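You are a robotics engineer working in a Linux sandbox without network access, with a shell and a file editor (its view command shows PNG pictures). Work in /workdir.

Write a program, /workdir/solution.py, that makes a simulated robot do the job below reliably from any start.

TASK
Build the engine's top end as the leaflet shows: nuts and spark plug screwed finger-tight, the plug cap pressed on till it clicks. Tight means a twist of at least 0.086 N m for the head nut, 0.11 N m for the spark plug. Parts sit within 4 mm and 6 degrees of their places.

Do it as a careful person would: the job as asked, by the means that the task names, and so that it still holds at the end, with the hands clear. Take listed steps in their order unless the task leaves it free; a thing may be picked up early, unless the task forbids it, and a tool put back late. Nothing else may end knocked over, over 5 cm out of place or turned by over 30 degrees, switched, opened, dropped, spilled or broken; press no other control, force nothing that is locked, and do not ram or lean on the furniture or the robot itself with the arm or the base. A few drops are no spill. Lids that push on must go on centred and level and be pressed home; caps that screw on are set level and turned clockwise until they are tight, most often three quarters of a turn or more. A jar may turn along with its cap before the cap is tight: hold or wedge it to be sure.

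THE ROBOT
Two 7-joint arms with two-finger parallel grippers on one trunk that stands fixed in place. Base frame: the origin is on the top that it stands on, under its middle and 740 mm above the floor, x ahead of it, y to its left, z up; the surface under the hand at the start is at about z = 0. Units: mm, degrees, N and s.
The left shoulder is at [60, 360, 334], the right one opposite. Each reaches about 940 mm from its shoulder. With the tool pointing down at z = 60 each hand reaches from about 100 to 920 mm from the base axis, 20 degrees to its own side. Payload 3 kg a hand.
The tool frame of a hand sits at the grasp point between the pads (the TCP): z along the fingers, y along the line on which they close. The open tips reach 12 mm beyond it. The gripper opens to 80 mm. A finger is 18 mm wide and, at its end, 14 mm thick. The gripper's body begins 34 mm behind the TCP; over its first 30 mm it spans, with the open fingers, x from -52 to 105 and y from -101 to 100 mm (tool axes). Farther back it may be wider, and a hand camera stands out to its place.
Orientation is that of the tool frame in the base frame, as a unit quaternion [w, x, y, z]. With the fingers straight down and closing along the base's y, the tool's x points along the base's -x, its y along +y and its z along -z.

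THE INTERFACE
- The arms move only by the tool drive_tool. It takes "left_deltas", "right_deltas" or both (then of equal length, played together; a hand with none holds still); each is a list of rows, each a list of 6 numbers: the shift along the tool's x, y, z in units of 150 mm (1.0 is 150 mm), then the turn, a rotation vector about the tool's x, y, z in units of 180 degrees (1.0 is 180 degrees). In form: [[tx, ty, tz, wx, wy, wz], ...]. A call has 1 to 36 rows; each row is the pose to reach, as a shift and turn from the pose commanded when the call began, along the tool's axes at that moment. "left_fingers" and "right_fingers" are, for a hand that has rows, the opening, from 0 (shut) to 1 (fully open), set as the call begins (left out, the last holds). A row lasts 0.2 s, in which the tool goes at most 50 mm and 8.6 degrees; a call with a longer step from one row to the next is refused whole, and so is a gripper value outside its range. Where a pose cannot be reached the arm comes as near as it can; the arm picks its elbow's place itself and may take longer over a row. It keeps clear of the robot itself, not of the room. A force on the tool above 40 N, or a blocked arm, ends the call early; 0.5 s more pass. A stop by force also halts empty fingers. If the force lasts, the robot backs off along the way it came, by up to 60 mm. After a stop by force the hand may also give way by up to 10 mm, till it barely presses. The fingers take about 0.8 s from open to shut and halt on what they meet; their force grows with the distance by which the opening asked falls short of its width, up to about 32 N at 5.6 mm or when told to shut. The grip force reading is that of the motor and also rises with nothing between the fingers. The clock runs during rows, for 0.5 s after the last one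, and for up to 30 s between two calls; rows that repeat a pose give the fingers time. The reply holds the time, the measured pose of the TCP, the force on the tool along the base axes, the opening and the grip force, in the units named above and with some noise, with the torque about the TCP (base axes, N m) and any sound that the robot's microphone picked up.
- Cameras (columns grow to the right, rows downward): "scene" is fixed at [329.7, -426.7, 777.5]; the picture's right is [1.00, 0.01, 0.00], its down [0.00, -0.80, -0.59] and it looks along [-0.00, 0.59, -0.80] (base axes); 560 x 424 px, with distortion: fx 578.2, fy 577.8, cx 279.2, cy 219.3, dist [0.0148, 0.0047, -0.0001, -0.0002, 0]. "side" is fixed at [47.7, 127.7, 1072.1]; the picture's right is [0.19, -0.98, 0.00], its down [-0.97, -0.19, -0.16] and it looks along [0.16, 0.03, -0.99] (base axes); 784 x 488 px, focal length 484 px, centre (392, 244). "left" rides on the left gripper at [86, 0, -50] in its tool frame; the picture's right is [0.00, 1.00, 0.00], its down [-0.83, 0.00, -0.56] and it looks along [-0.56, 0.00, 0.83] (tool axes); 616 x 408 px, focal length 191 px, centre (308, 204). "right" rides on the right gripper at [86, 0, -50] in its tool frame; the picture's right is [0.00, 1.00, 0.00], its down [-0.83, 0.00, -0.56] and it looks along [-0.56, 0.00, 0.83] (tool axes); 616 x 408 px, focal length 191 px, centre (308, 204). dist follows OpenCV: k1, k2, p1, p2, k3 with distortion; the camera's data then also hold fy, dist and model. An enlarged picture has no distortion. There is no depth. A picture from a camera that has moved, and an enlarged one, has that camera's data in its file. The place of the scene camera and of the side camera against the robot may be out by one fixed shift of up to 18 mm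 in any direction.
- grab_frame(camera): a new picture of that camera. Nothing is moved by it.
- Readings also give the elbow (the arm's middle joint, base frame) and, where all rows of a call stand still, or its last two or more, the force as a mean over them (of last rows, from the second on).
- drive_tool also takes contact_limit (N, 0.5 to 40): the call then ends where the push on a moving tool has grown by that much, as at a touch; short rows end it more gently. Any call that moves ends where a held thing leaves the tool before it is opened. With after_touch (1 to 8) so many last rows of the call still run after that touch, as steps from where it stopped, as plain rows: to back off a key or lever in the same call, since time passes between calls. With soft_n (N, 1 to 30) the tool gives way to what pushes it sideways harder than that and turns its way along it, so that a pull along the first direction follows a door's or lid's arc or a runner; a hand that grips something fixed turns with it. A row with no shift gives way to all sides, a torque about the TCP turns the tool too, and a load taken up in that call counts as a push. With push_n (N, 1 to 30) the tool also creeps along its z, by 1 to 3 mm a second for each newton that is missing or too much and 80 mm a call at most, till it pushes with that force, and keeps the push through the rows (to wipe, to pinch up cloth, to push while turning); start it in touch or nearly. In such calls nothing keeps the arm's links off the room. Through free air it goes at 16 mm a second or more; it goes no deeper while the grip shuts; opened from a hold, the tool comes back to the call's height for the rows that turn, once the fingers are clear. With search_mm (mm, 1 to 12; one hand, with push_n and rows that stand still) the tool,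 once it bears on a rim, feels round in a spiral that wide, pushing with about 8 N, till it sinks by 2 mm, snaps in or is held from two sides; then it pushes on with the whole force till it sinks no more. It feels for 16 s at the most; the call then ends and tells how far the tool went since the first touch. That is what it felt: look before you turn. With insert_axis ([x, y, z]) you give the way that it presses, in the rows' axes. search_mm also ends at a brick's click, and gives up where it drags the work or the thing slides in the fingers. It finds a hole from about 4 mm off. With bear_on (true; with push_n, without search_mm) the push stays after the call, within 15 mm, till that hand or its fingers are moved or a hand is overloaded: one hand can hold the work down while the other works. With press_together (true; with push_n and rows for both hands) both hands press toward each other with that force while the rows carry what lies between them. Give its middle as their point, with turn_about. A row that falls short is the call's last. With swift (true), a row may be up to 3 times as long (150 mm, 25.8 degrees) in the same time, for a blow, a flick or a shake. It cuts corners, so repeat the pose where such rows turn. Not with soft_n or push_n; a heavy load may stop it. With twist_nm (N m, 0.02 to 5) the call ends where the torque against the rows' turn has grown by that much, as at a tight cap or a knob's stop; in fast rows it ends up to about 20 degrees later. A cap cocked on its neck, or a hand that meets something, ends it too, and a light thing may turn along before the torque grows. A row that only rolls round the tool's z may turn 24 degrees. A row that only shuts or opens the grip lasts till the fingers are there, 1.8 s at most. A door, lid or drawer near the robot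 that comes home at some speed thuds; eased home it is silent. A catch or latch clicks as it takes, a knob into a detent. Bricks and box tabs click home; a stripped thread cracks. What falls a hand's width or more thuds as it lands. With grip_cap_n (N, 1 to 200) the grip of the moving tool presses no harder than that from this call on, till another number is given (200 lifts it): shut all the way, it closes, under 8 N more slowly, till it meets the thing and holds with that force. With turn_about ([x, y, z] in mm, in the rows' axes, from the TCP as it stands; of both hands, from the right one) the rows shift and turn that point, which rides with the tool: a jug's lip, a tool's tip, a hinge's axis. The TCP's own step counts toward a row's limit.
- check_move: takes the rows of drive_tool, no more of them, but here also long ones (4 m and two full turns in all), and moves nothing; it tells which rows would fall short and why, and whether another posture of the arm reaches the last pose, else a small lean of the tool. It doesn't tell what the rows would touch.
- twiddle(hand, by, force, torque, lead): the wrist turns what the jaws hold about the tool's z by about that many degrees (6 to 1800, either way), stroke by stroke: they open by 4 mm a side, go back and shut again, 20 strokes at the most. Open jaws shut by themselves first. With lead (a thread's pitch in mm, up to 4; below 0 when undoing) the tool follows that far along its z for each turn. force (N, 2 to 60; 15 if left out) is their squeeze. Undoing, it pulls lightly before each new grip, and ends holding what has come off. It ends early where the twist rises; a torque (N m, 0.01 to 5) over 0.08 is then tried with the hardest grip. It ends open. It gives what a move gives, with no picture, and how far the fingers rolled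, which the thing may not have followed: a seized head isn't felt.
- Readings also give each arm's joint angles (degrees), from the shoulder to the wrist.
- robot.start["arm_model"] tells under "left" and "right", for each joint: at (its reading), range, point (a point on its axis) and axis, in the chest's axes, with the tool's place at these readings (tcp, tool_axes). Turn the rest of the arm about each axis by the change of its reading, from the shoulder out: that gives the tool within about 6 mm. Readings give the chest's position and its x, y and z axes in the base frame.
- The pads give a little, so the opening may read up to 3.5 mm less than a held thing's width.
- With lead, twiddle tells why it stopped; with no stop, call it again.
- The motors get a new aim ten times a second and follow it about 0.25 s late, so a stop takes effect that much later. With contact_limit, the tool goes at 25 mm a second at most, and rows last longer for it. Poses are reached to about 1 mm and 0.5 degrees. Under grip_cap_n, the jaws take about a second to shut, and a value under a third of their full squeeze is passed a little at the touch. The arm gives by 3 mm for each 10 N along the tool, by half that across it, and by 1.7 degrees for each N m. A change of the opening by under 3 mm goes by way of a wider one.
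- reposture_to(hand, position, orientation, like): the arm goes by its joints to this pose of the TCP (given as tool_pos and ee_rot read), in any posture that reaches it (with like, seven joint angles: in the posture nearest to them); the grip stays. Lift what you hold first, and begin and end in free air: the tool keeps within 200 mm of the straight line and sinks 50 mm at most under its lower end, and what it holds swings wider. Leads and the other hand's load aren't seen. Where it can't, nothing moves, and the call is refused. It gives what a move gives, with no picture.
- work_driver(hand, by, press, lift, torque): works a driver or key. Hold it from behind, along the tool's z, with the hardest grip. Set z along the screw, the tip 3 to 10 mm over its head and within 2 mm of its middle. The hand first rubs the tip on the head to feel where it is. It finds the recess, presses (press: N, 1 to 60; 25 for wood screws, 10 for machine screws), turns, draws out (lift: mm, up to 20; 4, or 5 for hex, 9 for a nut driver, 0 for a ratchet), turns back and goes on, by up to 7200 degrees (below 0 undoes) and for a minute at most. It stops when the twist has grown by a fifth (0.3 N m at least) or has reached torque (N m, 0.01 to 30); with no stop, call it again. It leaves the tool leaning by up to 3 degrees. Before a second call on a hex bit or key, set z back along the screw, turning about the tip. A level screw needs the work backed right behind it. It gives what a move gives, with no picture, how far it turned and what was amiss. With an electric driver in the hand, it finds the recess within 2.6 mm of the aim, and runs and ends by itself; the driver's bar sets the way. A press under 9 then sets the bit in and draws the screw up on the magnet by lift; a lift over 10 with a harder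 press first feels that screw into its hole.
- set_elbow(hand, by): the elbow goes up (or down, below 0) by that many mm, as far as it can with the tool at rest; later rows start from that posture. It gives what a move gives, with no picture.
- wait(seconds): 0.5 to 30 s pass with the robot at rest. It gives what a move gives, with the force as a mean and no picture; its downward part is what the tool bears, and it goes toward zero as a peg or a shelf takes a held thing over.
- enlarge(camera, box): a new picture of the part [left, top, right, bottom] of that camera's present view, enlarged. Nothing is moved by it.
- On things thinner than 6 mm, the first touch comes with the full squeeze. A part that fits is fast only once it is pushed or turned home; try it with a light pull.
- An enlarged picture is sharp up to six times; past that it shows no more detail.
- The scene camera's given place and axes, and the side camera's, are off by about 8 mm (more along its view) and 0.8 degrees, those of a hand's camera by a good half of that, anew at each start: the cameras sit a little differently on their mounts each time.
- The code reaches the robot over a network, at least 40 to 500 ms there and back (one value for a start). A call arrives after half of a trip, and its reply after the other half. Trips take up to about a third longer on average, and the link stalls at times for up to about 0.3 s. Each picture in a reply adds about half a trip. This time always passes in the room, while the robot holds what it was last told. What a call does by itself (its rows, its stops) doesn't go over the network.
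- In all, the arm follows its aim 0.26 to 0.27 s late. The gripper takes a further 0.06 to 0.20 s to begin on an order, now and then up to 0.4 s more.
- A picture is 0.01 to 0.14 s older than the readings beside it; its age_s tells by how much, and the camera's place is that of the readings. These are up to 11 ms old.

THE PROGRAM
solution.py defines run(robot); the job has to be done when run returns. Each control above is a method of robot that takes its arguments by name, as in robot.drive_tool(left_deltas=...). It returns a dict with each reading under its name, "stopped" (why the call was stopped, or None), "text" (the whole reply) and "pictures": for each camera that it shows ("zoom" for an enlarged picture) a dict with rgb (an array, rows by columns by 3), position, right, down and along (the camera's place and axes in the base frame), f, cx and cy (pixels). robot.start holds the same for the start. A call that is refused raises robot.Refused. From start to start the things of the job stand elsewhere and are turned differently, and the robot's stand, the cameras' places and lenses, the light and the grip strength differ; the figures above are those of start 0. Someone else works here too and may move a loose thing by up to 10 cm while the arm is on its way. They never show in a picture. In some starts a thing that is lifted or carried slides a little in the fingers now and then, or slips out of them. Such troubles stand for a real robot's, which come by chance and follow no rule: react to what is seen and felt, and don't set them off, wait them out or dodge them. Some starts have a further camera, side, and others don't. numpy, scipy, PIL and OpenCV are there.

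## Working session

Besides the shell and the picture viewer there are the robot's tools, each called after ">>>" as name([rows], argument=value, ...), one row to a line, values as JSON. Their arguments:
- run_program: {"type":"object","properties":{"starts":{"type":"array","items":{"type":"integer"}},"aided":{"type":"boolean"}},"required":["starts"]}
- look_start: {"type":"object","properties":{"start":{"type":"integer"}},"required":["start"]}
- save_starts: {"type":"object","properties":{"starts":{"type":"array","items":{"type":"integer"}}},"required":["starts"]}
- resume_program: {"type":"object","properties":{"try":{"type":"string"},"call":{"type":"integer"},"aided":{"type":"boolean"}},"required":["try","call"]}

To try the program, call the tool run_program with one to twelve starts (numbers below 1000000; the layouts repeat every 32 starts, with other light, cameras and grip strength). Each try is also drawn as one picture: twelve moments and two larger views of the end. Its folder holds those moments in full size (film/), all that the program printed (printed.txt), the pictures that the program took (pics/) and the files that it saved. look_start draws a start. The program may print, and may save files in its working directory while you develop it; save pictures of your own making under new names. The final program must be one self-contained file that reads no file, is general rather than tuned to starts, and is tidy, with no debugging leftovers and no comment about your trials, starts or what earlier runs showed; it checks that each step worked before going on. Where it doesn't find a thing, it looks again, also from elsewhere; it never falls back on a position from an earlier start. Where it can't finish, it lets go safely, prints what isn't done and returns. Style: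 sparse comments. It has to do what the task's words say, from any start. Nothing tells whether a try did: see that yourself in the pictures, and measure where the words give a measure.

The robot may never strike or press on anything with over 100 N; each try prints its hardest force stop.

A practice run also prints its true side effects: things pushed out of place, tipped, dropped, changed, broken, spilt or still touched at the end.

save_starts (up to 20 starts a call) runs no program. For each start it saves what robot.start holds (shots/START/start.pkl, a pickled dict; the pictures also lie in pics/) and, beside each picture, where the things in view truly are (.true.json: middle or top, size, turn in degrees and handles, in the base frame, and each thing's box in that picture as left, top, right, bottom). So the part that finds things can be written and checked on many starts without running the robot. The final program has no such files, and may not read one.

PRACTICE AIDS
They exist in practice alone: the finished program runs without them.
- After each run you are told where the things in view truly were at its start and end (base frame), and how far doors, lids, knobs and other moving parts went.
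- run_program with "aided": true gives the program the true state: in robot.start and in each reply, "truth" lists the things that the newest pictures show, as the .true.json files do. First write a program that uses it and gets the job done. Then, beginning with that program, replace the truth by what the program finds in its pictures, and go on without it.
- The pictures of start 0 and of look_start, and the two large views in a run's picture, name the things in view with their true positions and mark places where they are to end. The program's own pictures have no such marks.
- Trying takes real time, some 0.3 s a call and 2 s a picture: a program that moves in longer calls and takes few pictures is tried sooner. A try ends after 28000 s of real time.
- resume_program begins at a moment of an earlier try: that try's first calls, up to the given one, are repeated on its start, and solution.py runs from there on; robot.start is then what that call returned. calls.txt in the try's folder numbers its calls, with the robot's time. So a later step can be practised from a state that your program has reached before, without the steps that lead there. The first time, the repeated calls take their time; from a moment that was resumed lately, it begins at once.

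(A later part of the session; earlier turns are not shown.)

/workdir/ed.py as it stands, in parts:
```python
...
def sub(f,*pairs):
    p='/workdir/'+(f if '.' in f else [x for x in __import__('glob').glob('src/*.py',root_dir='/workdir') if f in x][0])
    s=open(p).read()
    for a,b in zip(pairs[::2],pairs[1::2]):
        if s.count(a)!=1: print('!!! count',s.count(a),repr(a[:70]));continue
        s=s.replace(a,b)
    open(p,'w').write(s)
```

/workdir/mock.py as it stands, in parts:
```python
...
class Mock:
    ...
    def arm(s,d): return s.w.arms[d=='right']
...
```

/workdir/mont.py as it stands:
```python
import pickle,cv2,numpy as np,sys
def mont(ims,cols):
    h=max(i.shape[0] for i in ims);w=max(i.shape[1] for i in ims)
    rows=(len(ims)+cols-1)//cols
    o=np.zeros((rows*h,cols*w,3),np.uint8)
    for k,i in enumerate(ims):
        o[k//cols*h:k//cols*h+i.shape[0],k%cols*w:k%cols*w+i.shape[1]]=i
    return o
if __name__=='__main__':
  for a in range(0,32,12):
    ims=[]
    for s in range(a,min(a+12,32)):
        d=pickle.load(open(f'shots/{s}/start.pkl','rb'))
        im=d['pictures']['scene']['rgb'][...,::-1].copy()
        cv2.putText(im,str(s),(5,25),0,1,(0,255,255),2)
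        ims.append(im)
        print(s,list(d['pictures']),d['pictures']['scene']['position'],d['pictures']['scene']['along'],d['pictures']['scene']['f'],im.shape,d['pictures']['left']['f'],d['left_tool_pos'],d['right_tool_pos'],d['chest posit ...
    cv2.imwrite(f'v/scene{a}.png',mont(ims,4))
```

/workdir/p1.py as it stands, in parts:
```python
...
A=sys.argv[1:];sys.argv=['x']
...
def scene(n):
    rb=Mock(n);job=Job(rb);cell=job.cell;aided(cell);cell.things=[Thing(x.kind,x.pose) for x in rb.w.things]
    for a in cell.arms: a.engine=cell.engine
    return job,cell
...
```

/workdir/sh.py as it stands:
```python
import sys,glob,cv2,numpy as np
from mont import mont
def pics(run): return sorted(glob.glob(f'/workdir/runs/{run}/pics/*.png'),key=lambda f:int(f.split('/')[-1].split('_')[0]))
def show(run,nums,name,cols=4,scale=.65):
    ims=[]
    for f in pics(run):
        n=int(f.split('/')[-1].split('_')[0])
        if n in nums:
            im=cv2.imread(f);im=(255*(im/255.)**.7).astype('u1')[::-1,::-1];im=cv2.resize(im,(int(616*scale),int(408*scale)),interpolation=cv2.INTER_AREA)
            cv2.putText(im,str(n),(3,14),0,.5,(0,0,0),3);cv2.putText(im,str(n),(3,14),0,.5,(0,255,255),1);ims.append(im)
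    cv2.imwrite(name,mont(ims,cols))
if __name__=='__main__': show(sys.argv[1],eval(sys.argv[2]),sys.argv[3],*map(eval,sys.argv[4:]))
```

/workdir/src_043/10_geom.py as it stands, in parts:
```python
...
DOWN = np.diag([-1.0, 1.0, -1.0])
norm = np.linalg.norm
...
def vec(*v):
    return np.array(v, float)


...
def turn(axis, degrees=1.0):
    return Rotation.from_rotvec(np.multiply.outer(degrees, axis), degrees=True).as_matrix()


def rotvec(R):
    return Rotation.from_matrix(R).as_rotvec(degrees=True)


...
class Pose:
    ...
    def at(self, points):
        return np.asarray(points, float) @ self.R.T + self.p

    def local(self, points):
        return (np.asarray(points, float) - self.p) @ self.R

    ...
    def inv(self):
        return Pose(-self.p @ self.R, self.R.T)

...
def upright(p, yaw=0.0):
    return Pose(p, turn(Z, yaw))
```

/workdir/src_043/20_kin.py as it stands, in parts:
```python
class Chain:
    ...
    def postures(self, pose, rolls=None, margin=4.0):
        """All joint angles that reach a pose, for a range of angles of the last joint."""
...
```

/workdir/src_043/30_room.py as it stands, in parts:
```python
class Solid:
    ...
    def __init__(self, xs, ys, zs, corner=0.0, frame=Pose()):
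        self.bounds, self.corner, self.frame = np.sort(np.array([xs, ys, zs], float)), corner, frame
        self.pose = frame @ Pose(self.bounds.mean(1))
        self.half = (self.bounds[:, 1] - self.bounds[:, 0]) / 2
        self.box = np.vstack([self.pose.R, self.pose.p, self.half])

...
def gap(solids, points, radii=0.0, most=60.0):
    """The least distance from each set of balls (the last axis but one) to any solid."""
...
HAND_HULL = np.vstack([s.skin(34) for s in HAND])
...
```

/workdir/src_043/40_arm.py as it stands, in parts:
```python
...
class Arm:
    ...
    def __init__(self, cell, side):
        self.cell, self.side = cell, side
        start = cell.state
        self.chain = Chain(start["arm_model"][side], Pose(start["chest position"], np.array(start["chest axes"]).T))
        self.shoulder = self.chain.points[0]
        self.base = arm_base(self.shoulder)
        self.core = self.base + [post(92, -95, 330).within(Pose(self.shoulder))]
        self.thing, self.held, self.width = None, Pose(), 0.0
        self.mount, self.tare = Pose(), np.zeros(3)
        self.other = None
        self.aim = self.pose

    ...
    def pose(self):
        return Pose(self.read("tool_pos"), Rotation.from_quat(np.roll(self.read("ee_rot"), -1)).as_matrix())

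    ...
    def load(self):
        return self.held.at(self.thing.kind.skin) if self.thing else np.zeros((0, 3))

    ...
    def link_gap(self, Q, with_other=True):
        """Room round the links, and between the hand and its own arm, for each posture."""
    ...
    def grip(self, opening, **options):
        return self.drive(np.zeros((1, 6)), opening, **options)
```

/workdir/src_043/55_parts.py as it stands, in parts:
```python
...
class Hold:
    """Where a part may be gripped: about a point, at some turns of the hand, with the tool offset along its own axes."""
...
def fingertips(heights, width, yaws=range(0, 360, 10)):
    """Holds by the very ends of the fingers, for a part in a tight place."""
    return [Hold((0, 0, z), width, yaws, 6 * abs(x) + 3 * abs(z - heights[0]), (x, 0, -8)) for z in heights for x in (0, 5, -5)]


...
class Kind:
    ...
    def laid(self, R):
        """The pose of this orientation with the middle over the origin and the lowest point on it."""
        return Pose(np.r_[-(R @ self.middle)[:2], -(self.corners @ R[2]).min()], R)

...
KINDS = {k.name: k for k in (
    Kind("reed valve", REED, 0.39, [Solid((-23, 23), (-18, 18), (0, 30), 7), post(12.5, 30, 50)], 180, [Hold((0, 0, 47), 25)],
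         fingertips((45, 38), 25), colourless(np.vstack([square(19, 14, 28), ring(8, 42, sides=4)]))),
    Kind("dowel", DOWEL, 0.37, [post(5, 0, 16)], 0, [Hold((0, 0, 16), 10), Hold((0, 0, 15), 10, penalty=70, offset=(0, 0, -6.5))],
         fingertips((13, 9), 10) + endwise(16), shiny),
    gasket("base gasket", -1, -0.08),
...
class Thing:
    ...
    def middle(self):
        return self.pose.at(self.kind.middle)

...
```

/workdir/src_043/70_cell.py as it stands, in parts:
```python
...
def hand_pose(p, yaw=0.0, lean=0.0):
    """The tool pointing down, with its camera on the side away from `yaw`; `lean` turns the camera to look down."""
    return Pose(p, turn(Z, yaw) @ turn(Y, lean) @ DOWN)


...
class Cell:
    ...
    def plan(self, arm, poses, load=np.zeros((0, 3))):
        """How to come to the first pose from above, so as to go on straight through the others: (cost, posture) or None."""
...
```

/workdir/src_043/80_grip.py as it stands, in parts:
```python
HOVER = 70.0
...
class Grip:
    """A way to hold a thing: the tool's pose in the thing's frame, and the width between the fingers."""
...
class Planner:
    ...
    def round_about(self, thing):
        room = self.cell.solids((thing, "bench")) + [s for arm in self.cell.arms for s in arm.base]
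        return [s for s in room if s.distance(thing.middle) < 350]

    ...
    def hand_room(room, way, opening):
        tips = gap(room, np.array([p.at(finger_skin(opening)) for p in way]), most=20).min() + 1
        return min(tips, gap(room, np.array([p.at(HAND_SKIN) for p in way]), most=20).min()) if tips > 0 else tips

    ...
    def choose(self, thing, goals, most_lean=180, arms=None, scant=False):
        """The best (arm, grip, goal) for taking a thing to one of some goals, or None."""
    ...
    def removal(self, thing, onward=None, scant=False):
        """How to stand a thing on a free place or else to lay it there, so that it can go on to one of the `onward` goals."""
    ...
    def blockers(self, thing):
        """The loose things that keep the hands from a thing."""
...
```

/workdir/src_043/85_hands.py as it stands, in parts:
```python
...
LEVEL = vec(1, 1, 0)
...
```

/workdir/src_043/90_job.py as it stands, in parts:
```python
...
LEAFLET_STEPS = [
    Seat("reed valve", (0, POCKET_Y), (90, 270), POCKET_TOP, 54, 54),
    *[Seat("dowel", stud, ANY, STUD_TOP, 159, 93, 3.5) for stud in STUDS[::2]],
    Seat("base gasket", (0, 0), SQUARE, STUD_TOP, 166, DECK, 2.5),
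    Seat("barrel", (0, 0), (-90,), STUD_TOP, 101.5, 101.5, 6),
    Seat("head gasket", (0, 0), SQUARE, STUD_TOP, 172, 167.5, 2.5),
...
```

View /workdir/v/a.png

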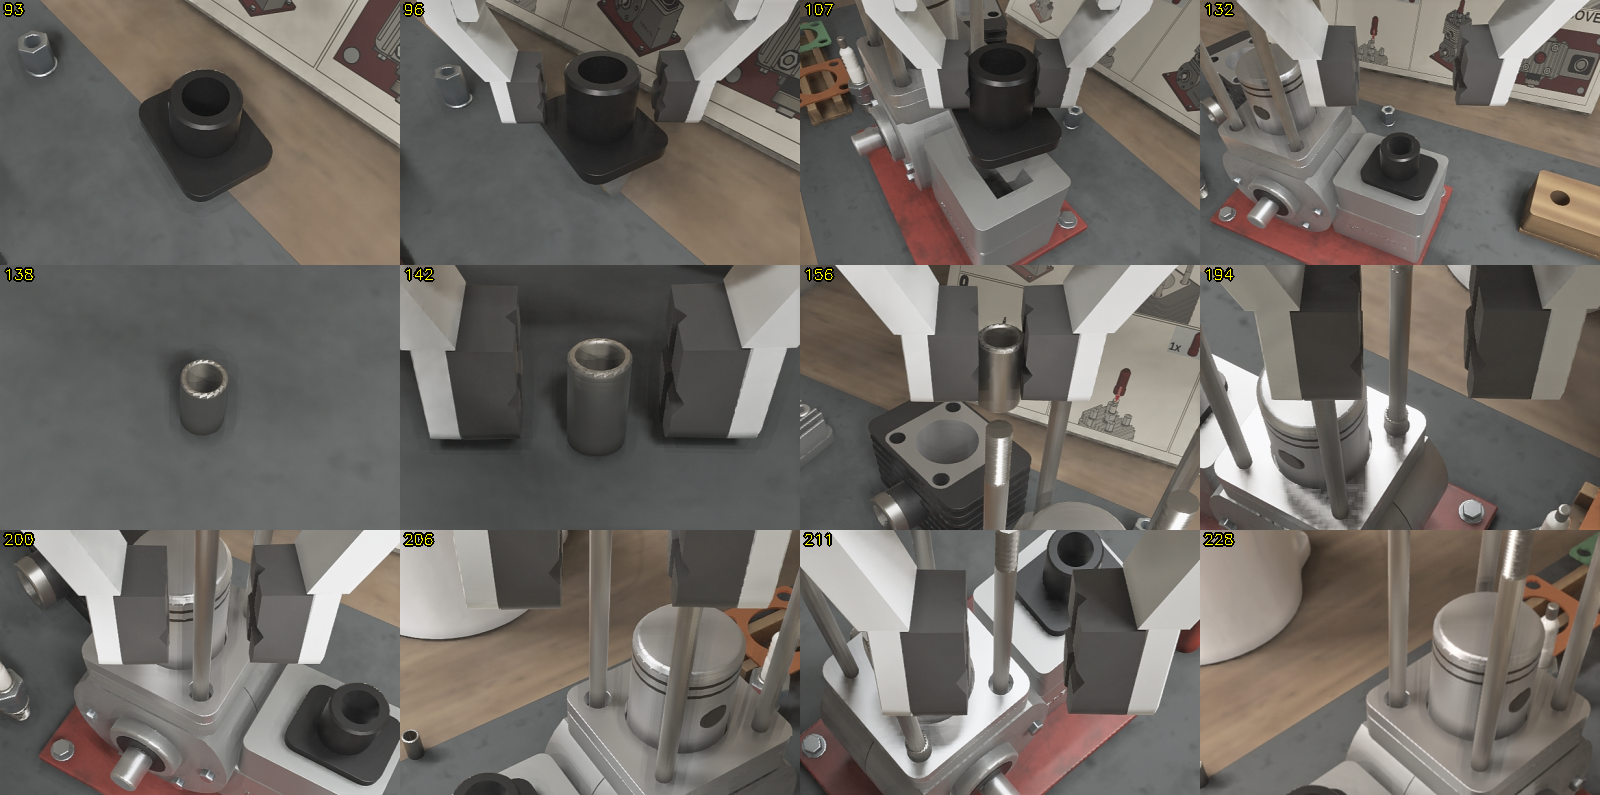

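```bash
cd /workdir; cat > q12.py <<'E'
from p1 import *
import time
n=int(A[0]);c={11:(-120,-83,8),16:(-131,-1,9)}[n]
job,cell=scene(n)
t=min(cell.things,key=lambda t:norm(cell.engine.local(t.middle)-c));print(t.kind.name,t.pose.p,t.pose.yaw)
t.pose=upright(t.pose.p,0)
room=job.planner.round_about(t);kind=t.kind
def sl(p): return round((p@Pose(R=DOWN)).tilt)
h0=kind.scant_holds[0]
print(vars(h0).keys() if hasattr(h0,'__dict__') else h0)
H=Hold((0,0,13),h0.width,range(0,360,3),0,(0,0,-8))
res=[]
for lean in (0,5,10,15,20,-5,-10,-15,-20):
  for side in (0,-8,8):
    best=None
    for yaw in range(0,360,3):
      for x in (0,5,-5,8,-8):
        tool=t.pose@Hold((0,0,13),h0.width,(0,),0,(x,0,-8)).tool(yaw,lean)
        tool=t.pose@Pose((0,0,13))@Pose(R=tool.R@turn(X,side)@tool.R.T)@Pose((0,0,-13))@t.pose.inv@tool
        g=gap(room,tool.at(HAND_HULL),most=20)
        if g<0: continue
        cl=job.planner.hand_room(room,[tool+Z*h for h in (0,15,40,HOVER)],h0.width+14)
        if cl>-2: res.append((lean,side,yaw,x,round(float(g),1),round(float(cl),1),tool))
res.sort(key=lambda r:-min(r[4],r[5]))
print(len(res))
seen={}
for r in res:
    k=r[:2]
    if seen.get(k,0)>=3: continue
    seen[k]=seen.get(k,0)+1
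    out=[]
    for a in cell.ready:
        Q=a.chain.postures(r[6]);Q=Q[(abs(Q[:,0])<150)&(abs(Q[:,2])<100)]
        out.append((a.side[0],len(Q) and round(float(a.link_gap(Q,False).max())),bool(cell.plan(a,[r[6]+Z*HOVER,r[6]]))))
    print(r[:6],out,flush=True)
E
(OMP_NUM_THREADS=1 timeout 100 python3 q12.py 11 > qa.txt 2>&1 &  OMP_NUM_THREADS=1 timeout 100 python3 q12.py 16 > qb.txt 2>&1; wait); head -40 qa.txt; head -40 qb.txt; sed -n 28,47p src/55_parts.py; grep -n "def posture" -A26 src/40_arm.py; grep -n "self.base" -B1 -A3 src/40_arm.py | head -30; grep -n "HAND" src/30_room.py
```

```text
dowel [200. 272.   0.] -18.0
dict_keys(['point', 'width', 'yaws', 'penalty', 'offset', 'roll', 'most_lean'])
278
(15, -8, 12, -5, 10.5, 10.5) [('l', 27, True), ('r', 27, True)]
(20, -8, 12, 5, 9.8, 9.8) [('l', 25, False), ('r', 25, True)]
(10, -8, 12, -8, 9.7, 9.7) [('l', 34, True), ('r', 34, True)]
(5, 8, 150, 5, 9.4, 9.4) [('l', 11, False), ('r', 11, True)]
(5, 8, 147, 8, 9.3, 9.3) [('l', 13, False), ('r', 13, True)]
(20, -8, 15, 5, 9.3, 9.3) [('l', 21, False), ('r', 21, True)]
(5, 8, 144, 5, 9.2, 9.2) [('l', 9, False), ('r', 8, True)]
(15, -8, 12, 0, 9.2, 9.2) [('l', 31, True), ('r', 31, True)]
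(20, -8, 12, 0, 9.2, 9.2) [('l', 22, False), ('r', 22, True)]
(10, -8, 12, -5, 8.9, 8.9) [('l', 36, True), ('r', 36, True)]
(15, -8, 15, -5, 10.3, 8.5) [('l', 26, True), ('r', 26, True)]
(10, -8, 15, -8, 8.2, 8.2) [('l', 33, True), ('r', 33, True)]
(20, 0, 15, 0, 7.9, 7.9) [('l', -5, False), ('r', -5, False)]
(0, 8, 147, 0, 7.3, 7.3) [('l', 16, True), ('r', 16, True)]
(0, 8, 147, -5, 7.3, 7.3) [('l', 11, True), ('r', 11, True)]
(0, 8, 150, 0, 7.3, 7.3) [('l', 17, True), ('r', 17, True)]
(15, 0, 15, -5, 7.0, 7.0) [('l', 6, False), ('r', 6, False)]
(15, 0, 15, -8, 9.0, 6.2) [('l', 4, False), ('r', 4, False)]
(20, 0, 12, -5, 6.0, 6.0) [('l', -6, False), ('r', -6, False)]
(10, 8, 147, 8, 5.3, 5.2) [('l', 0, False), ('r', -8, False)]
(5, -8, 12, -8, 5.1, 5.1) [('l', 41, True), ('r', 41, True)]
(10, 8, 144, 8, 5.9, 5.1) [('l', 0, False), ('r', -10, False)]
(15, 0, 12, -8, 5.1, 5.1) [('l', 6, False), ('r', 6, False)]
(10, 8, 150, 8, 5.0, 5.0) [('l', 1, False), ('r', -5, False)]
(20, 0, 12, 0, 4.7, 4.7) [('l', -2, False), ('r', -2, False)]
(20, 8, 15, -8, 4.5, 4.5) [('l', -25, False), ('r', -25, False)]
(20, 8, 18, -8, 4.1, 4.1) [('l', -23, False), ('r', -23, False)]
(5, -8, 9, -8, 3.7, 3.7) [('l', 41, True), ('r', 41, True)]
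(20, 8, 15, -5, 3.4, 3.4) [('l', -22, False), ('r', -22, False)]
(10, 0, 12, -8, 3.3, 3.3) [('l', 21, True), ('r', 21, True)]
(10, 0, 15, -8, 3.3, 3.3) [('l', 20, True), ('r', 20, True)]
(5, -8, 9, -5, 2.9, 2.9) [('l', 39, True), ('r', 39, True)]
(10, 0, 12, -5, 2.5, 2.5) [('l', 24, True), ('r', 24, True)]
(-5, 8, 156, 0, 5.3, 2.5) [('l', 29, True), ('r', 29, True)]
(-5, 8, 156, -5, 3.0, 2.4) [('l', 25, True), ('r', 25, True)]
(-5, 8, 156, 8, 4.6, 2.4) [('l', 37, True), ('r', 37, True)]
(0, -8, 9, -8, 2.1, 2.1) [('l', 33, True), ('r', 33, True)]
nut [189. 354.   0.] -52.0
dict_keys(['point', 'width', 'yaws', 'penalty', 'offset', 'roll', 'most_lean'])
0
              rod(2.7, 63.6, 72.2, (2, 0.7, 0))])
CAP = Shape([rod(10.4, 0, 9, (0.5, 1, 1)), cone(10.4, 9, 9.2, 12, (0, 1, 0)), rod(9.2, 12, 43.5, (0.5, 1, 0)),
             cone(9.2, 43.5, 6.0, 49, (1, 1, 0))], [hole(3.5, 49, weight=1.5)])
LEANS = {PLUG: [(X, 23), (Y, 23), (X, 90)], DOWEL: [(X, 90)], GASKET: [(X, 17)]}
GASKET_FACE = ring(25.5, 1.5)
SHEET = Pose((0, 0, 0), turn(X, -28.7))
LEAFLET = Shape([Body(square(210, 0.5, 0), 301, frame=SHEET)], step=5)


class Hold:
    """Where a part may be gripped: about a point, at some turns of the hand, with the tool offset along its own axes."""

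    def __init__(self, point, width, yaws=range(0, 360, 10), penalty=0.0, offset=(0, 0, 0), roll=0, most_lean=180):
        self.point, self.width, self.yaws, self.penalty = point, width, yaws, penalty
        self.offset, self.roll, self.most_lean = offset, roll, most_lean

    def tool(self, yaw, lean):
        return Pose(self.point, turn(Z, yaw) @ turn(X, self.roll)) @ hand_pose((0, 0, 0), 0, lean) @ Pose(self.offset)


102:    def posture(self, poses, with_other=True, need=8.0):
103-        """The best posture at the first pose from which the arm can go straight through the others, and its cost."""
104-        Q = self.chain.postures(poses[-1])
105-        Q = Q[(abs(Q[:, 0]) < 150) & (abs(Q[:, 2]) < 100)]
106-        if not len(Q):
107-            return None
108-        room = self.link_gap(Q, with_other)
109-        cost = self.cost(Q, self.q) + (60 - room) + 5 * np.maximum(20 - room, 0)
110-        for k in [k for k in np.argsort(cost) if room[k] >= need][:12:2]:
111-            path = self.follow(Q[k], poses[::-1])
112-            if path is not None and self.link_gap(path, with_other).min() >= need:
113-                return path[-1], cost[k]
114-        return None
115-
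116-    def route(self, goal):
117-        """Postures to pass on the way to a goal posture."""
118-        shell = np.vstack([HAND_HULL, finger_skin(self.opening, 30), self.load])
119-
120-        def room(Q):
121-            return np.minimum(self.link_gap(Q), self.hand_gap(self.chain.tool(Q), shell) - 8)
122-
123-        start = self.q
124-        need = min(14.0, room(np.array([start, goal])).min() - 2)
125-
126-        def free(a, b):
127-            share = np.linspace(0, 1, int(abs((b - a) * WEIGHT).max() / 2.5) + 2)[:, None]
128-            ends = np.minimum(share, 1 - share)[:, 0] * norm((b - a) * WEIGHT)
11-        self.shoulder = self.chain.points[0]
12:        self.base = arm_base(self.shoulder)
13:        self.core = self.base + [post(92, -95, 330).within(Pose(self.shoulder))]
14-        self.thing, self.held, self.width = None, Pose(), 0.0
15-        self.mount, self.tare = Pose(), np.zeros(3)
16-        self.other = None
--
55-    def solids(self):
56:        return self.base + self.links(20) + [s.grown(15).within(self.pose) for s in HAND + fingers(self.opening)]
57-
58-    def check_hold(self, reply):
59-        if self.thing and (self.opening < 0.5 * self.width or "left the tool" in (reply["stopped"] or "")):
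--
69-        room = self.cell.solids() + (self.other.solids() if with_other else self.other.core)
70:        best = np.minimum(gap(room, balls[:, moving], c.radii[moving]), gap(self.base, balls[:, c.link > 3], c.radii[c.link > 3]))
71-        apart = norm(balls[:, outer, None] - balls[:, None, inner], axis=-1) - c.radii[outer, None] - c.radii[inner]
72-        best = np.minimum(best, apart.min((1, 2)) + 12)
73-        for links, slack in ((inner, 0), (fore, 22)):
--
78-    def hand_gap(self, poses, points, skip=(), with_other=True):
79:        room = self.cell.solids(skip) + self.base + (self.other.solids() if with_other else self.other.core)
80-        return gap(room, np.array([p.at(points) for p in poses]))
81-
82-    def cost(self, Q, near):
48:HAND = [Solid((-22, 22), (-102, 102), (-65, -34)), Solid((-32, 32), (-102, 102), (-100, -65)),
51:HAND_SKIN = np.vstack([s.skin(step) for s, step in zip(HAND, (8, 13, 7, 7, 9, 16))])
52:HAND_HULL = np.vstack([s.skin(34) for s in HAND])
```

```bash
cd /workdir; cat > e20.py <<'E'
from ed import sub
sub('55_', '''    def __init__(self, point, width, yaws=range(0, 360, 10), penalty=0.0, offset=(0, 0, 0), roll=0, most_lean=180):
        self.point, self.width, self.yaws, self.penalty = point, width, yaws, penalty
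        self.offset, self.roll, self.most_lean = offset, roll, most_lean

    def tool(self, yaw, lean):
        return Pose(self.point, turn(Z, yaw) @ turn(X, self.roll)) @ hand_pose((0, 0, 0), 0, lean) @ Pose(self.offset)
''', '''    def __init__(self, point, width, yaws=range(0, 360, 10), penalty=0.0, offset=(0, 0, 0), roll=0, most_lean=180, cant=0):
        self.point, self.width, self.yaws, self.penalty = point, width, yaws, penalty
        self.offset, self.roll, self.most_lean, self.cant = Pose(offset), roll, most_lean, cant
        self.tip = self.offset.inv @ Pose(R=turn(X, cant)) @ self.offset  # canted fingers tip the part square to their pads

    def tool(self, yaw, lean):
        return Pose(self.point, turn(Z, yaw) @ turn(X, self.roll)) @ hand_pose((0, 0, 0), 0, lean) @ self.offset @ self.tip
''')
sub('55_', '''def endwise(length):''', '''def canted(height, width, yaws=range(0, 360, 6)):
    """Holds with the hand tipped a little toward one finger, for a standing part in a narrow gap."""
    return [Hold((0, 0, height), width, yaws, 60 + 6 * abs(x), (x, 0, -8), most_lean=20, cant=cant) for cant in (8, -8) for x in (0, 5, -5)]


def endwise(length):''')
sub('55_', 'fingertips((13, 9), 10) + endwise(16)', 'fingertips((13, 9), 10) + canted(13, 10) + endwise(16)')
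sub('80_', '''    def __init__(self, pose, width, opening):
        self.pose, self.width, self.opening = pose, width, opening
''', '''    def __init__(self, pose, width, opening, tip=Pose()):
        self.pose, self.width, self.opening, self.tip = pose, width, opening, tip
''')
sub('80_', 'hold.roll and thing.pose.tilt < 60:', 'hold.roll and thing.pose.tilt < 60 or hold.cant and thing.pose.tilt > 10:')
sub('80_', 'if slant > 82 or abs(tool.R[2, 1]) > 0.1 + 0.4 * (lean == 0):', 'if slant > 82 or abs(tool.R[2, 1]) > 0.1 + 0.4 * (lean == 0 or hold.cant != 0):')
sub('80_', 'Grip(thing.pose.inv @ tool, hold.width, opening)', 'Grip(thing.pose.inv @ tool, hold.width, opening, hold.tip)')
sub('85_', 'thing, held + Y * (grip.pose.inv.p - held.p)[1], arm.opening', 'thing, grip.tip @ (held + Y * (grip.pose.inv.p - held.p)[1]), arm.opening')
E
python3 e20.py; grep -n "\.offset" src/*.py; grep -n 'Kind("nut"' -A4 src/55_parts.py; grep -n 'Kind("spark' -A8 src/55_parts.py; sed -n 40,60p src/30_room.py; grep -n "def arm_base" -A6 src/*.py; head -12 mock.py
sed -e 's/for side in (0,-8,8)/for side in (14,-14,22,-22)/' -e 's/for lean in (0,5,10,15,20,-5,-10,-15,-20)/for lean in (0,10,20,30,-10,-20,-30)/' -e 's/for yaw in range(0,360,3)/for yaw in range(0,360,4)/' q12.py > q13.py
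cat > q14.py <<'E'
from p1 import *
import time
rng=np.random.default_rng(1)
for k in range(5):
    job,cell=scene(11)
    t=min([t for t in cell.things if t.kind.name=='dowel'],key=lambda t:norm(t.middle-(199,272,0)))
    t.pose=upright(t.pose.p+np.r_[rng.normal(0,2.5,2),0],rng.uniform(0,360));t0=time.time()
    c=job.planner.removal(t,None,True);print(t.pose.p,c and (c[0].side,round((t.pose@c[1].pose@Pose(R=DOWN)).tilt),c[1].pose.p.round(1),rotvec(c[1].tip.R),c[2][-1].p),round(time.time()-t0),flush=True)
E
(OMP_NUM_THREADS=1 timeout 70 python3 q14.py > qa.txt 2>&1 &  OMP_NUM_THREADS=1 timeout 70 python3 q13.py 16 > qb.txt 2>&1; wait); head -40 qa.txt; head -30 qb.txt
```

```text
src/50_shape.py:25:        self.offsets = dot(self.normals, np.vstack([self.low, self.high[0], self.low[0]]))
src/50_shape.py:40:            depth = self.normals @ points[hidden].T - self.offsets[:, None] + 0.25
src/55_parts.py:42:        self.offset, self.roll, self.most_lean, self.cant = Pose(offset), roll, most_lean, cant
src/55_parts.py:43:        self.tip = self.offset.inv @ Pose(R=turn(X, cant)) @ self.offset  # canted fingers tip the part square to their pads
src/55_parts.py:46:        return Pose(self.point, turn(Z, yaw) @ turn(X, self.roll)) @ hand_pose((0, 0, 0), 0, lean) @ self.offset @ self.tip
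148:    Kind("nut", NUT, 0.44, [post(7.5, 0, 18)], 60,
149-         [Hold((0, 0, z), 13, range(a, a + 360, 60), 3 * abs(a) + 8 * (z - 17)) for a in (0, 10, -10, 20, -20, 30) for z in (17, 23)],
150-         fingertips((15, 10), 14) + endwise(18), shiny),
151-    Kind("spark plug", PLUG, 0.34, [post(12, 0, 33), post(6, 33, 73)], 60, [Hold((0, 0, 49), 12), Hold((0, 0, 62), 12, penalty=60)],
152-         fingertips((57, 40), 12) + fingertips((68,), 7), colourless(np.linspace(26 * Z, 58 * Z, 9))),
151:    Kind("spark plug", PLUG, 0.34, [post(12, 0, 33), post(6, 33, 73)], 60, [Hold((0, 0, 49), 12), Hold((0, 0, 62), 12, penalty=60)],
152-         fingertips((57, 40), 12) + fingertips((68,), 7), colourless(np.linspace(26 * Z, 58 * Z, 9))),
153-    Kind("plug cap", CAP, 0.47, [post(10.5, 0, 49)], 0, [Hold((0, 0, 40), 19), Hold((0, 0, 48), 19, penalty=40)],
154-         fingertips((40, 20), 19) + endwise(49), tinted(np.linspace(10 * Z, 40 * Z, 9), 0.25, 1)))}
155-CASE = [Solid((-60, 60), (-115, 65), (0, 6)), Solid((-27, 27), (-112, -40), (0, POCKET_TOP), 5),
156-        Solid((-34, 34), (-34, 34), (0, DECK), 5), post(20, DECK, 136)]
157-CASE += [post(r, -h, h).within(Pose((0, 0, 50)) @ SIDEWAYS) for r, h in ((45, 37), (18, 45), (8, 65))]
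158-BOLTS = [post(7, 0, 12, x, y) for x in (-49, 49) for y in (-104, 54)]
159-CASE += [post(3.5, DECK, STUD_TOP, x, y) for x, y in STUDS] + BOLTS
    flat, boxes = points.reshape(-1, 3), np.array([s.box for s in solids])
    low, high = flat.min(0), flat.max(0)
    apart = abs(np.einsum("ni,nij->nj", (low + high) / 2 - boxes[:, 3], boxes[:, :3])) - (high - low) / 2 @ abs(boxes[:, :3]) - boxes[:, 4]
    for k in np.flatnonzero(norm(np.maximum(apart, 0), axis=1) - np.max(radii) < most):
        best = np.minimum(best, (solids[k].distance(points) - radii).min(-1))
    return best


HAND = [Solid((-22, 22), (-102, 102), (-65, -34)), Solid((-32, 32), (-102, 102), (-100, -65)),
        Solid((-53, -25), (-17, 17), (-82, -40)), Solid((74, 107), (-16, 16), (-78, -38)),
        Solid((25, 80), (-8, 8), (-98, -58)), Solid((-30, 30), (-98, 98), (-150, -100))]
HAND_SKIN = np.vstack([s.skin(step) for s, step in zip(HAND, (8, 13, 7, 7, 9, 16))])
HAND_HULL = np.vstack([s.skin(34) for s in HAND])
LENS = Pose((86.3, 0, -50), turn(Y, -34.2) @ turn(Z, 90))


def fingers(opening):
    w = opening / 2
    return [Solid((-x, x), (s * (w + a), s * (w + b)), zs) for s in (-1, 1)
            for x, a, b, zs in ((9, 0, 14, (-6, 12)), (10, 8, 22, (-16, -6)), (10.5, 14, 27, (-34, -16)))]

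src/30_room.py:71:def arm_base(shoulder):
src/30_room.py-72-    x, y, z = shoulder
src/30_room.py-73-    return [post(64, 0, z - 50, x, y), post(100, 0, 158, x, y), Solid((x - 135, x + 35), (y - 96, y + 96), (0, 45), 20)]
src/30_room.py-74-
src/30_room.py-75-
"""Kinematic stand-in for the robot: catches Python errors and planning faults offline."""
import sys,os,pickle
os.environ['OMP_NUM_THREADS']='1'
from build import source
from truth import truth
exec(source('99'));exec(open('/workdir/dbg.py').read())
def rim_scores(view,poses):
    t=[t for t in CELL[0].robot.w.things if norm((t.pose.p-poses[0].p)[:2])<4]
    return np.array([2.*bool(t and abs(t[0].pose.p[2]-p.p[2])<.6) for p in poses])
for k in KINDS.values():
    if k.looks is shiny: k.looks=lambda *a:True
COL={'reed valve':(40,40,45),'base gasket':(60,140,80),'head gasket':(210,110,40),'barrel':(60,60,65),'plug cap':(200,40,40),'spark plug':(230,230,225)}
[200.86 274.05   0.  ] ('right', 17, array([ 1. , -2.1, 20.7]), array([-8.,  0.,  0.]), array([200.,  15.,   0.])) 5
[196.74 274.26   0.  ] ('right', 8, array([ 0. ,  1.1, 20.9]), array([8., 0., 0.]), array([200.,  15.,   0.])) 5
[198.66 273.45   0.  ] ('right', 8, array([ 0.8,  0.7, 20.9]), array([8., 0., 0.]), array([200.,  15.,   0.])) 4
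[200.74 272.07   0.  ] ('right', 8, array([ 0.7,  0.8, 20.9]), array([8., 0., 0.]), array([200.,  15.,   0.])) 8
[198.16 271.59   0.  ] ('right', 17, array([-1.3, -1.9, 20.7]), array([-8.,  0.,  0.]), array([200.,  15.,   0.])) 5
nut [189. 354.   0.] -52.0
dict_keys(['point', 'width', 'yaws', 'penalty', 'offset', 'roll', 'most_lean', 'cant', 'tip'])
0
```

```bash
cd /workdir; ls runs/043_start352/pics | grep png | sed 's/_.*//' | sort -n | awk '$1>270 && $1<680' | tr '\n' ' '; python3 sh.py 043_start352 "[305,308,330,346,350,366,371]" v/a.png
```

```text
305 308 330 346 350 366 371 377 388 389 390 391 396 398 405 406 407 408 414 416 422 423 424 425 429 430 431 432 435 436 437 438 441 442 443 444 449 454 458 459 460 461 468 469 470 471 475 476 477 478 480 481 482 483 488 490 495 500 506 511 515 517 524 525 526 527 531 532 533 534 537 538 539 540 545 550 552 557 563 565 571 578 591 594 609 644 653 654 655 656 660 661 662 663 667 668 669 670 673 674 675 676 
```

View /workdir/v/a.png

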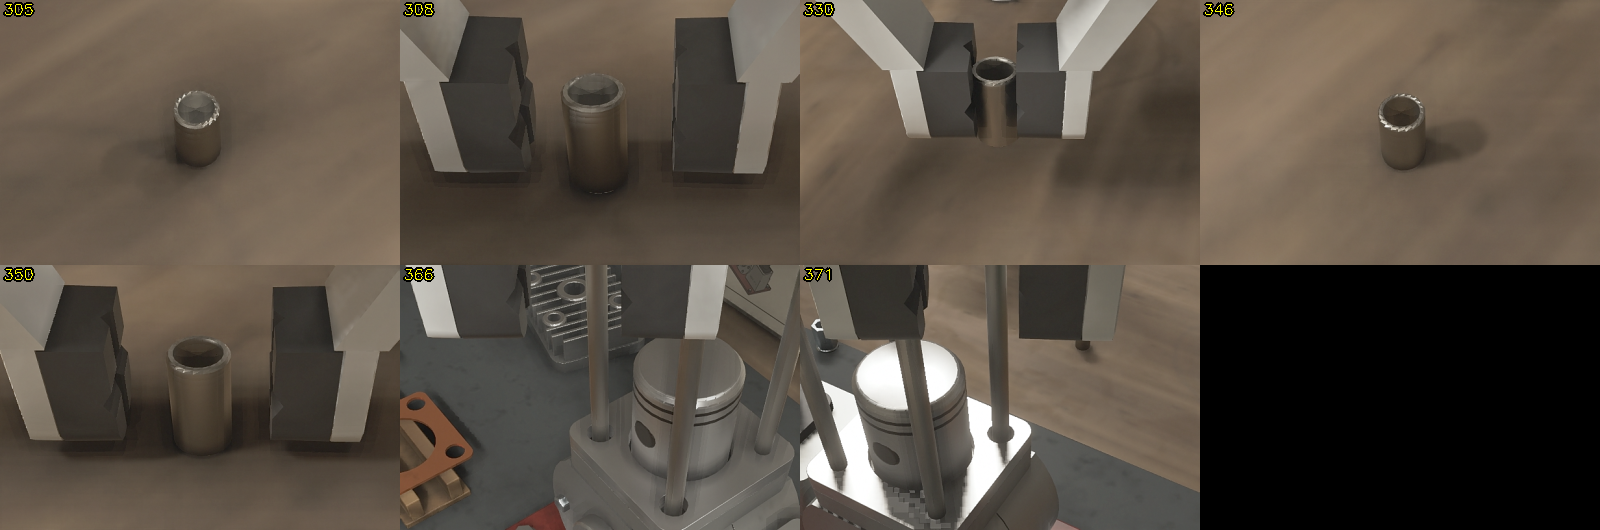

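```bash
cd /workdir; cat > e21.py <<'E'
from ed import sub
sub('55_', 'fingertips((15, 10), 14) + endwise(18)', 'fingertips((15, 10), 14) + canted(15, 14) + endwise(18)')
E
python3 e21.py; cat > q15.py <<'E'
import json,glob,numpy as np,cv2,os
P=np.array([424,-99,5.]);out=[]
for f in sorted(glob.glob('runs/043_start352/pics/*.json'),key=lambda f:int(os.path.basename(f).split('_')[0])):
    n=int(os.path.basename(f).split('_')[0])
    if n<360 or 'true' in f: continue
    d=json.load(open(f));im=cv2.imread(f[:-5]+'.png')
    if not out and n<367: print(d.keys())
    v=P-d['position'];z=v@d['along'];u=np.array([v@d['right'],v@d['down']])/z*d['f']+[d['cx'],d['cy']]
    if z>0 and 0<u[0]<im.shape[1] and 0<u[1]<im.shape[0]:
        r=max(20,d['f']/z*45);M=np.array([[100/r,0,100-u[0]*100/r],[0,100/r,100-u[1]*100/r]])
        c=cv2.warpAffine(im,M,(200,200));cv2.putText(c,f'{n} {d["f"]/z:.1f}',(2,14),0,.5,(0,255,255));out.append(c)
print(len(out));out=out[:40];out+=[out[0]*0]*(-len(out)%8)
cv2.imwrite('v/a.png',np.vstack([np.hstack(out[i:i+8]) for i in range(0,len(out),8)]))
E
python3 q15.py; grep -n "^HOLDER\|^RACK" -A2 src/55_parts.py
```

```text
dict_keys(['position', 'right', 'down', 'along', 'f', 'cx', 'cy', 'age_s'])
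83
160:HOLDER = [Solid((40, 90), (-310, -179), (0, 6)), Solid((40, 90), (-254, -179), (0, 32)), Solid((40, 90), (-310, -285), (0, 32)),
161-          Solid((40, 54), (-310, -179), (0, 32)), Solid((76, 90), (-310, -179), (0, 32))]
162:RACK = [Solid((-97, -53), (105, 286), (0, 4)), Solid((-91, -59), (106, 285), (0, 18))]
163-
164-
```

View /workdir/v/a.png

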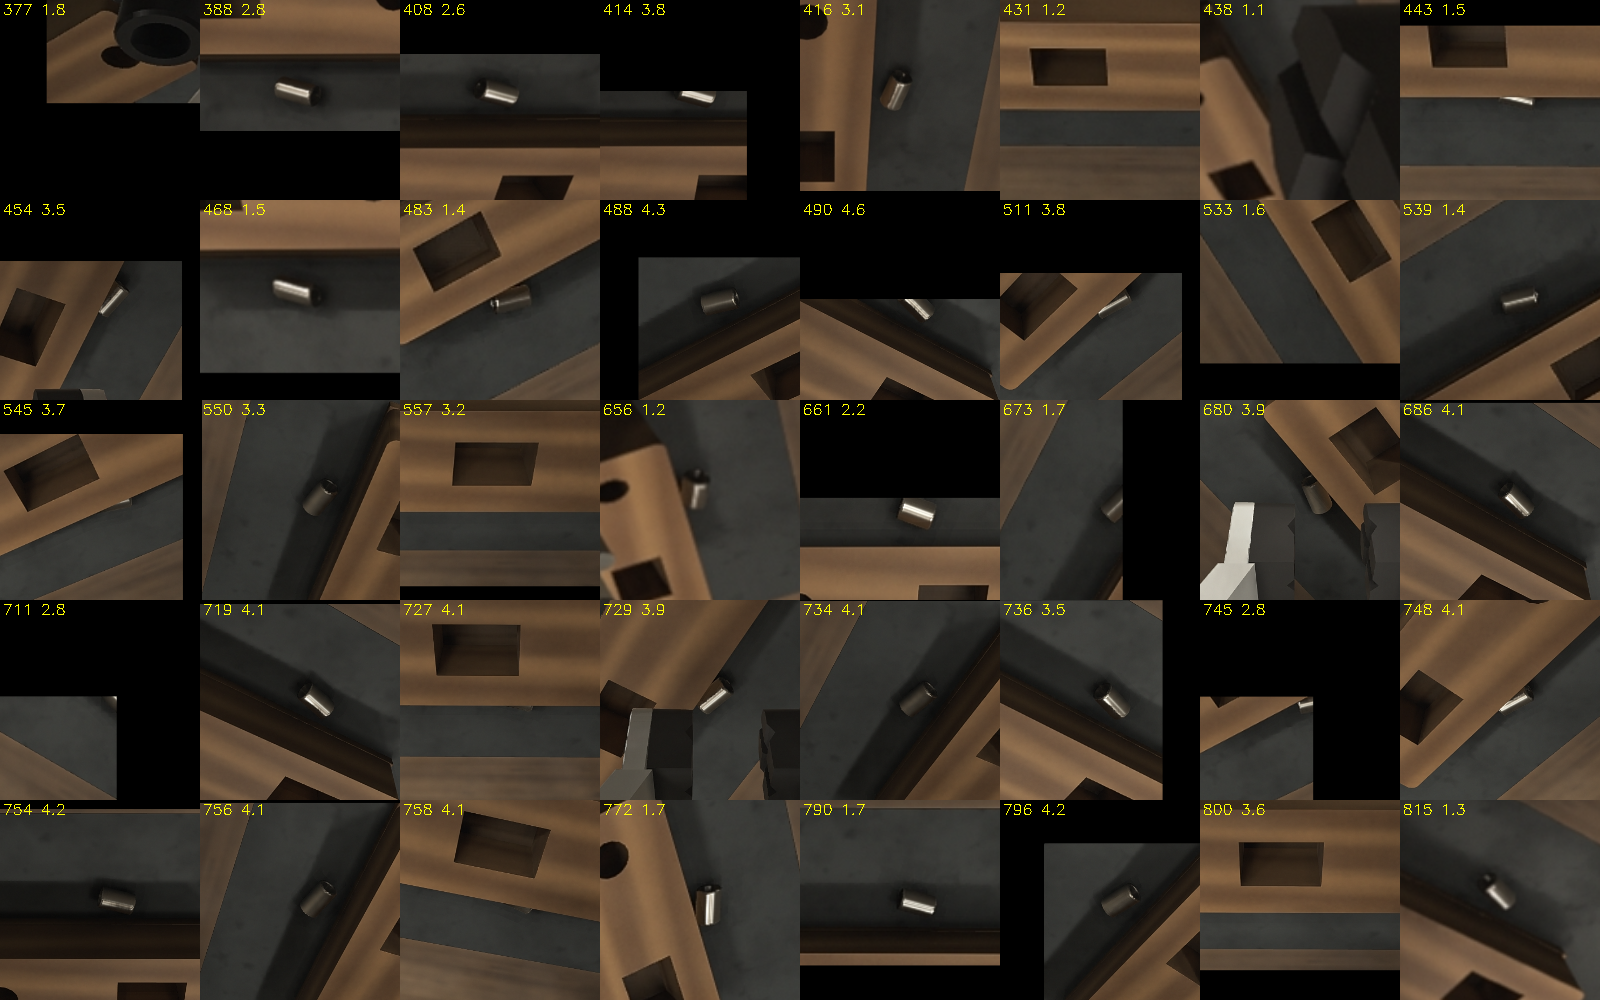

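```bash
cd /workdir; cat > q16.py <<'E'
from p1 import *
import time
job,cell=scene(0)
k=KINDS['dowel']
cell.things=[x for x in cell.things if x.kind is not k and x.kind.name!='reed valve']
print(cell.engine.p,[(x.kind.name,x.middle.round().tolist()) for x in cell.things if norm(x.middle-(424,-99,0))<200])
seat=LEAFLET_STEPS[2]
goals = [(0, [cell.engine @ seat.pose(z, yaw) for z in (seat.entry + 8, seat.stop)]) for yaw in seat.yaws]
def sl(p): return round((p@Pose(R=DOWN)).tilt)
for yaw in (float(A[0]),):
    pose=upright((0,0,0),yaw)@k.laid(turn(X,90));t=Thing(k,pose);t.pose=pose+(vec(424,-99,5)-t.middle)*LEVEL
    cell.things.append(t);t0=time.time();print(t.middle,t.pose.R[:,2])
    c=job.planner.choose(t,goals,100);print('direct',c and (c[0].side,sl(t.pose@c[1].pose),c[1].pose.p),time.time()-t0,flush=True)
    c=job.planner.removal(t,goals);print('removal',c and (c[0].side,sl(t.pose@c[1].pose),c[1].pose.p),time.time()-t0,flush=True)
    print('blockers',[b.kind.name for b in job.planner.blockers(t)],time.time()-t0,flush=True)
    c=job.planner.removal(t,goals,True);print('scant',c and (c[0].side,sl(t.pose@c[1].pose),c[1].pose.p,c[1].width),time.time()-t0,flush=True)
    cell.things.remove(t)
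E
(OMP_NUM_THREADS=1 timeout 60 python3 q16.py 12 > qa.txt 2>&1 &  OMP_NUM_THREADS=1 timeout 60 python3 q16.py 168 > qb.txt 2>&1; wait); cat qa.txt qb.txt; grep -n "class View" -A32 src/60_view.py; grep -n "def shiny" -A12 src/*.py; grep -n "def look" -A22 src/70_cell.py; grep -n "def close_view" -A22 src/70_cell.py
```

```text
[320. 155.   0.] [('nut', [265.0, -132.0, 9.0]), ('nut', [298.0, -20.0, 9.0]), ('plug cap', [284.0, 28.0, 24.0])]
[424.   -99.     5.07] [ 0.21 -0.98  0.  ]
direct None 0.1289196014404297
removal None 0.320178747177124
blockers [] 3.305677652359009
scant ('right', 10, array([4.81, 9.81, 8.  ]), 16) 13.410031795501709
[320. 155.   0.] [('nut', [265.0, -132.0, 9.0]), ('nut', [298.0, -20.0, 9.0]), ('plug cap', [284.0, 28.0, 24.0])]
[424.   -99.     5.07] [0.21 0.98 0.  ]
direct None 0.13120388984680176
removal None 0.3336310386657715
blockers [] 3.8975460529327393
scant ('right', 10, array([-4.81,  9.81,  8.  ]), 16) 12.929059028625488
45:class View:
46-    """A picture, the pose of its camera, and the bodies that stand in its way."""
47-
48-    def __init__(self, picture, mount=Pose()):
49-        axes = np.array([picture["right"], picture["down"], picture["along"]]).T
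50-        self.given = Pose(picture["position"], Rotation.from_matrix(axes).as_matrix())
51-        self.pose = self.given @ mount
52-        self.rgb, self.f = picture["rgb"], float(picture["f"])
53-        self.centre = np.float32([picture["cx"] - 0.5, picture["cy"] - 0.5])
54-        self.screens, self.fields = [], {}
55-
56-    def behind(self, solids):
57-        """The same view with more things in its way."""
58-        corners = np.c_[(vec(*self.rgb.shape[1::-1]) * ((0, 0), (1, 0), (1, 1), (0, 1)) - self.centre) / self.f, np.ones(4)]
59-        inward = unit(np.cross(corners, np.roll(corners, -1, 0)))
60-        other = copy.copy(self)
61-        other.screens = self.screens + [block(s) for s in solids if (inward @ self.pose.local(s.pose.p)).min() > -norm(s.half)]
62-        return other
63-
64-    def pixels(self, seen):
65-        return self.centre + self.f * seen[..., :2] / np.maximum(seen[..., 2:], 1e-3)
66-
67-    def project(self, points):
68-        return self.pixels(self.pose.local(points))
69-
70-    def scale(self, point):
71-        return self.f / max(self.pose.local(point)[2], 20)
72-
73-    def shows(self, points, border=2):
74-        uv = self.project(points)
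75-        ok = (uv > border).all(1) & (uv < vec(*self.rgb.shape[1::-1]) - 1 - border).all(1)
76-        for body in self.screens:
77-            ok[ok] = ~body.hides(points[ok], self.pose.p)
src/55_parts.py:103:def shiny(view, pose, shape):
src/55_parts.py-104-    """Whether the light varies along a part's edges as it does on bare metal."""
src/55_parts.py-105-    colours = view.colours(pose.at(shape.seen_from(pose.local(view.pose.p), 150)[0]))
src/55_parts.py-106-    return len(colours) > 5 and np.ptp(np.percentile(np.sqrt(colours.mean(1)), (10, 95))) > 1.6
src/55_parts.py-107-
src/55_parts.py-108-
src/55_parts.py-109-def tinted(spots, low, high, least=0):
src/55_parts.py-110-    """A test of how much redder than green a part is at some spots, those in glare left out."""
src/55_parts.py-111-    def test(view, pose, _):
src/55_parts.py-112-        r, g, _ = view.colours(pose.at(spots)).T
src/55_parts.py-113-        redness = ((r - g) / (r + g))[np.maximum(r, g) < 248]
src/55_parts.py-114-        return np.sum((low < redness) & (redness < high)) >= 0.4 * max(len(redness), least)
src/55_parts.py-115-    return test
72:    def look(self, arm, target=None, size=None, tiles=1):
73-        """A view from a hand's camera; with a target, enlarged to show `size` mm round it."""
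74-        box = None
75-        if target is not None:
76-            seen = (arm.pose @ LENS @ arm.mount).local(target)
77-            half = PICTURE / 2 / np.clip(PICTURE[1] * seen[2] ** 2 / (FOCAL * size * norm(seen)), 1.01, 6)
78-            middle = np.clip(PICTURE / 2 + FOCAL * seen[:2] / seen[2], half, PICTURE - half)
79-            box = np.r_[middle - half, middle + half]
80-        robot = [s.within(a.pose) for a in self.arms for s in HAND[:2] + fingers(a.opening)]
81-        robot += arm.base + arm.links()[:-5] + arm.other.base + arm.other.links() + [s.within(arm.other.pose) for s in HAND[2:]]
82-        return View(self.picture(arm.side, box, tiles), arm.mount).behind(robot)
83-
84-    def screened(self, view, skip=()):
85-        return view.behind(self.solids(("bench", "walls", "unseen", *skip)))
86-
87-    def in_sight(self, eye, points, extra=(), skip=()):
88-        bodies = [block(s) for s in self.solids(("bench", "walls", "unseen", *skip)) + list(extra)]
89-        return 1 - np.any([b.hides(points, eye) for b in bodies], 0).mean()
90-
91-    def make_way(self, arm, postures):
92-        """Takes the other arm to rest if it stands near any of these postures."""
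93-        other = arm.other
94-        mine = np.vstack([arm.chain.balls(postures).reshape(-1, 3)] + [p.at(HAND_HULL[::4]) for p in arm.chain.tool(postures)])
180:    def close_view(self, target, size, elevation, avoid, skip=()):
181-        """A close view of a place from a side that is not among those to avoid, and is added to them: (arm, view)."""
182-        for arm in sorted(self.ready, key=lambda a: norm(a.pose.p - target)):
183-            bearings = [(arm.pose.yaw + a, elevation + e, r, abs(a) / 2 + 3 * e + r / 5)
184-                        for a in range(-180, 180, 20) for e in (0, 10, 20) for r in (200, 260)
185-                        if all(abs(wrap(arm.pose.yaw + a - other)) > 60 for other in avoid)]
186-            if self.go_look(arm, target, bearings, skip):
187-                avoid.append(np.degrees(np.arctan2(*((arm.pose @ LENS).p - target)[1::-1])))
188-                return arm, self.look(arm, target + 10 * Z, size)
189-        return None, None
190-
191-
```

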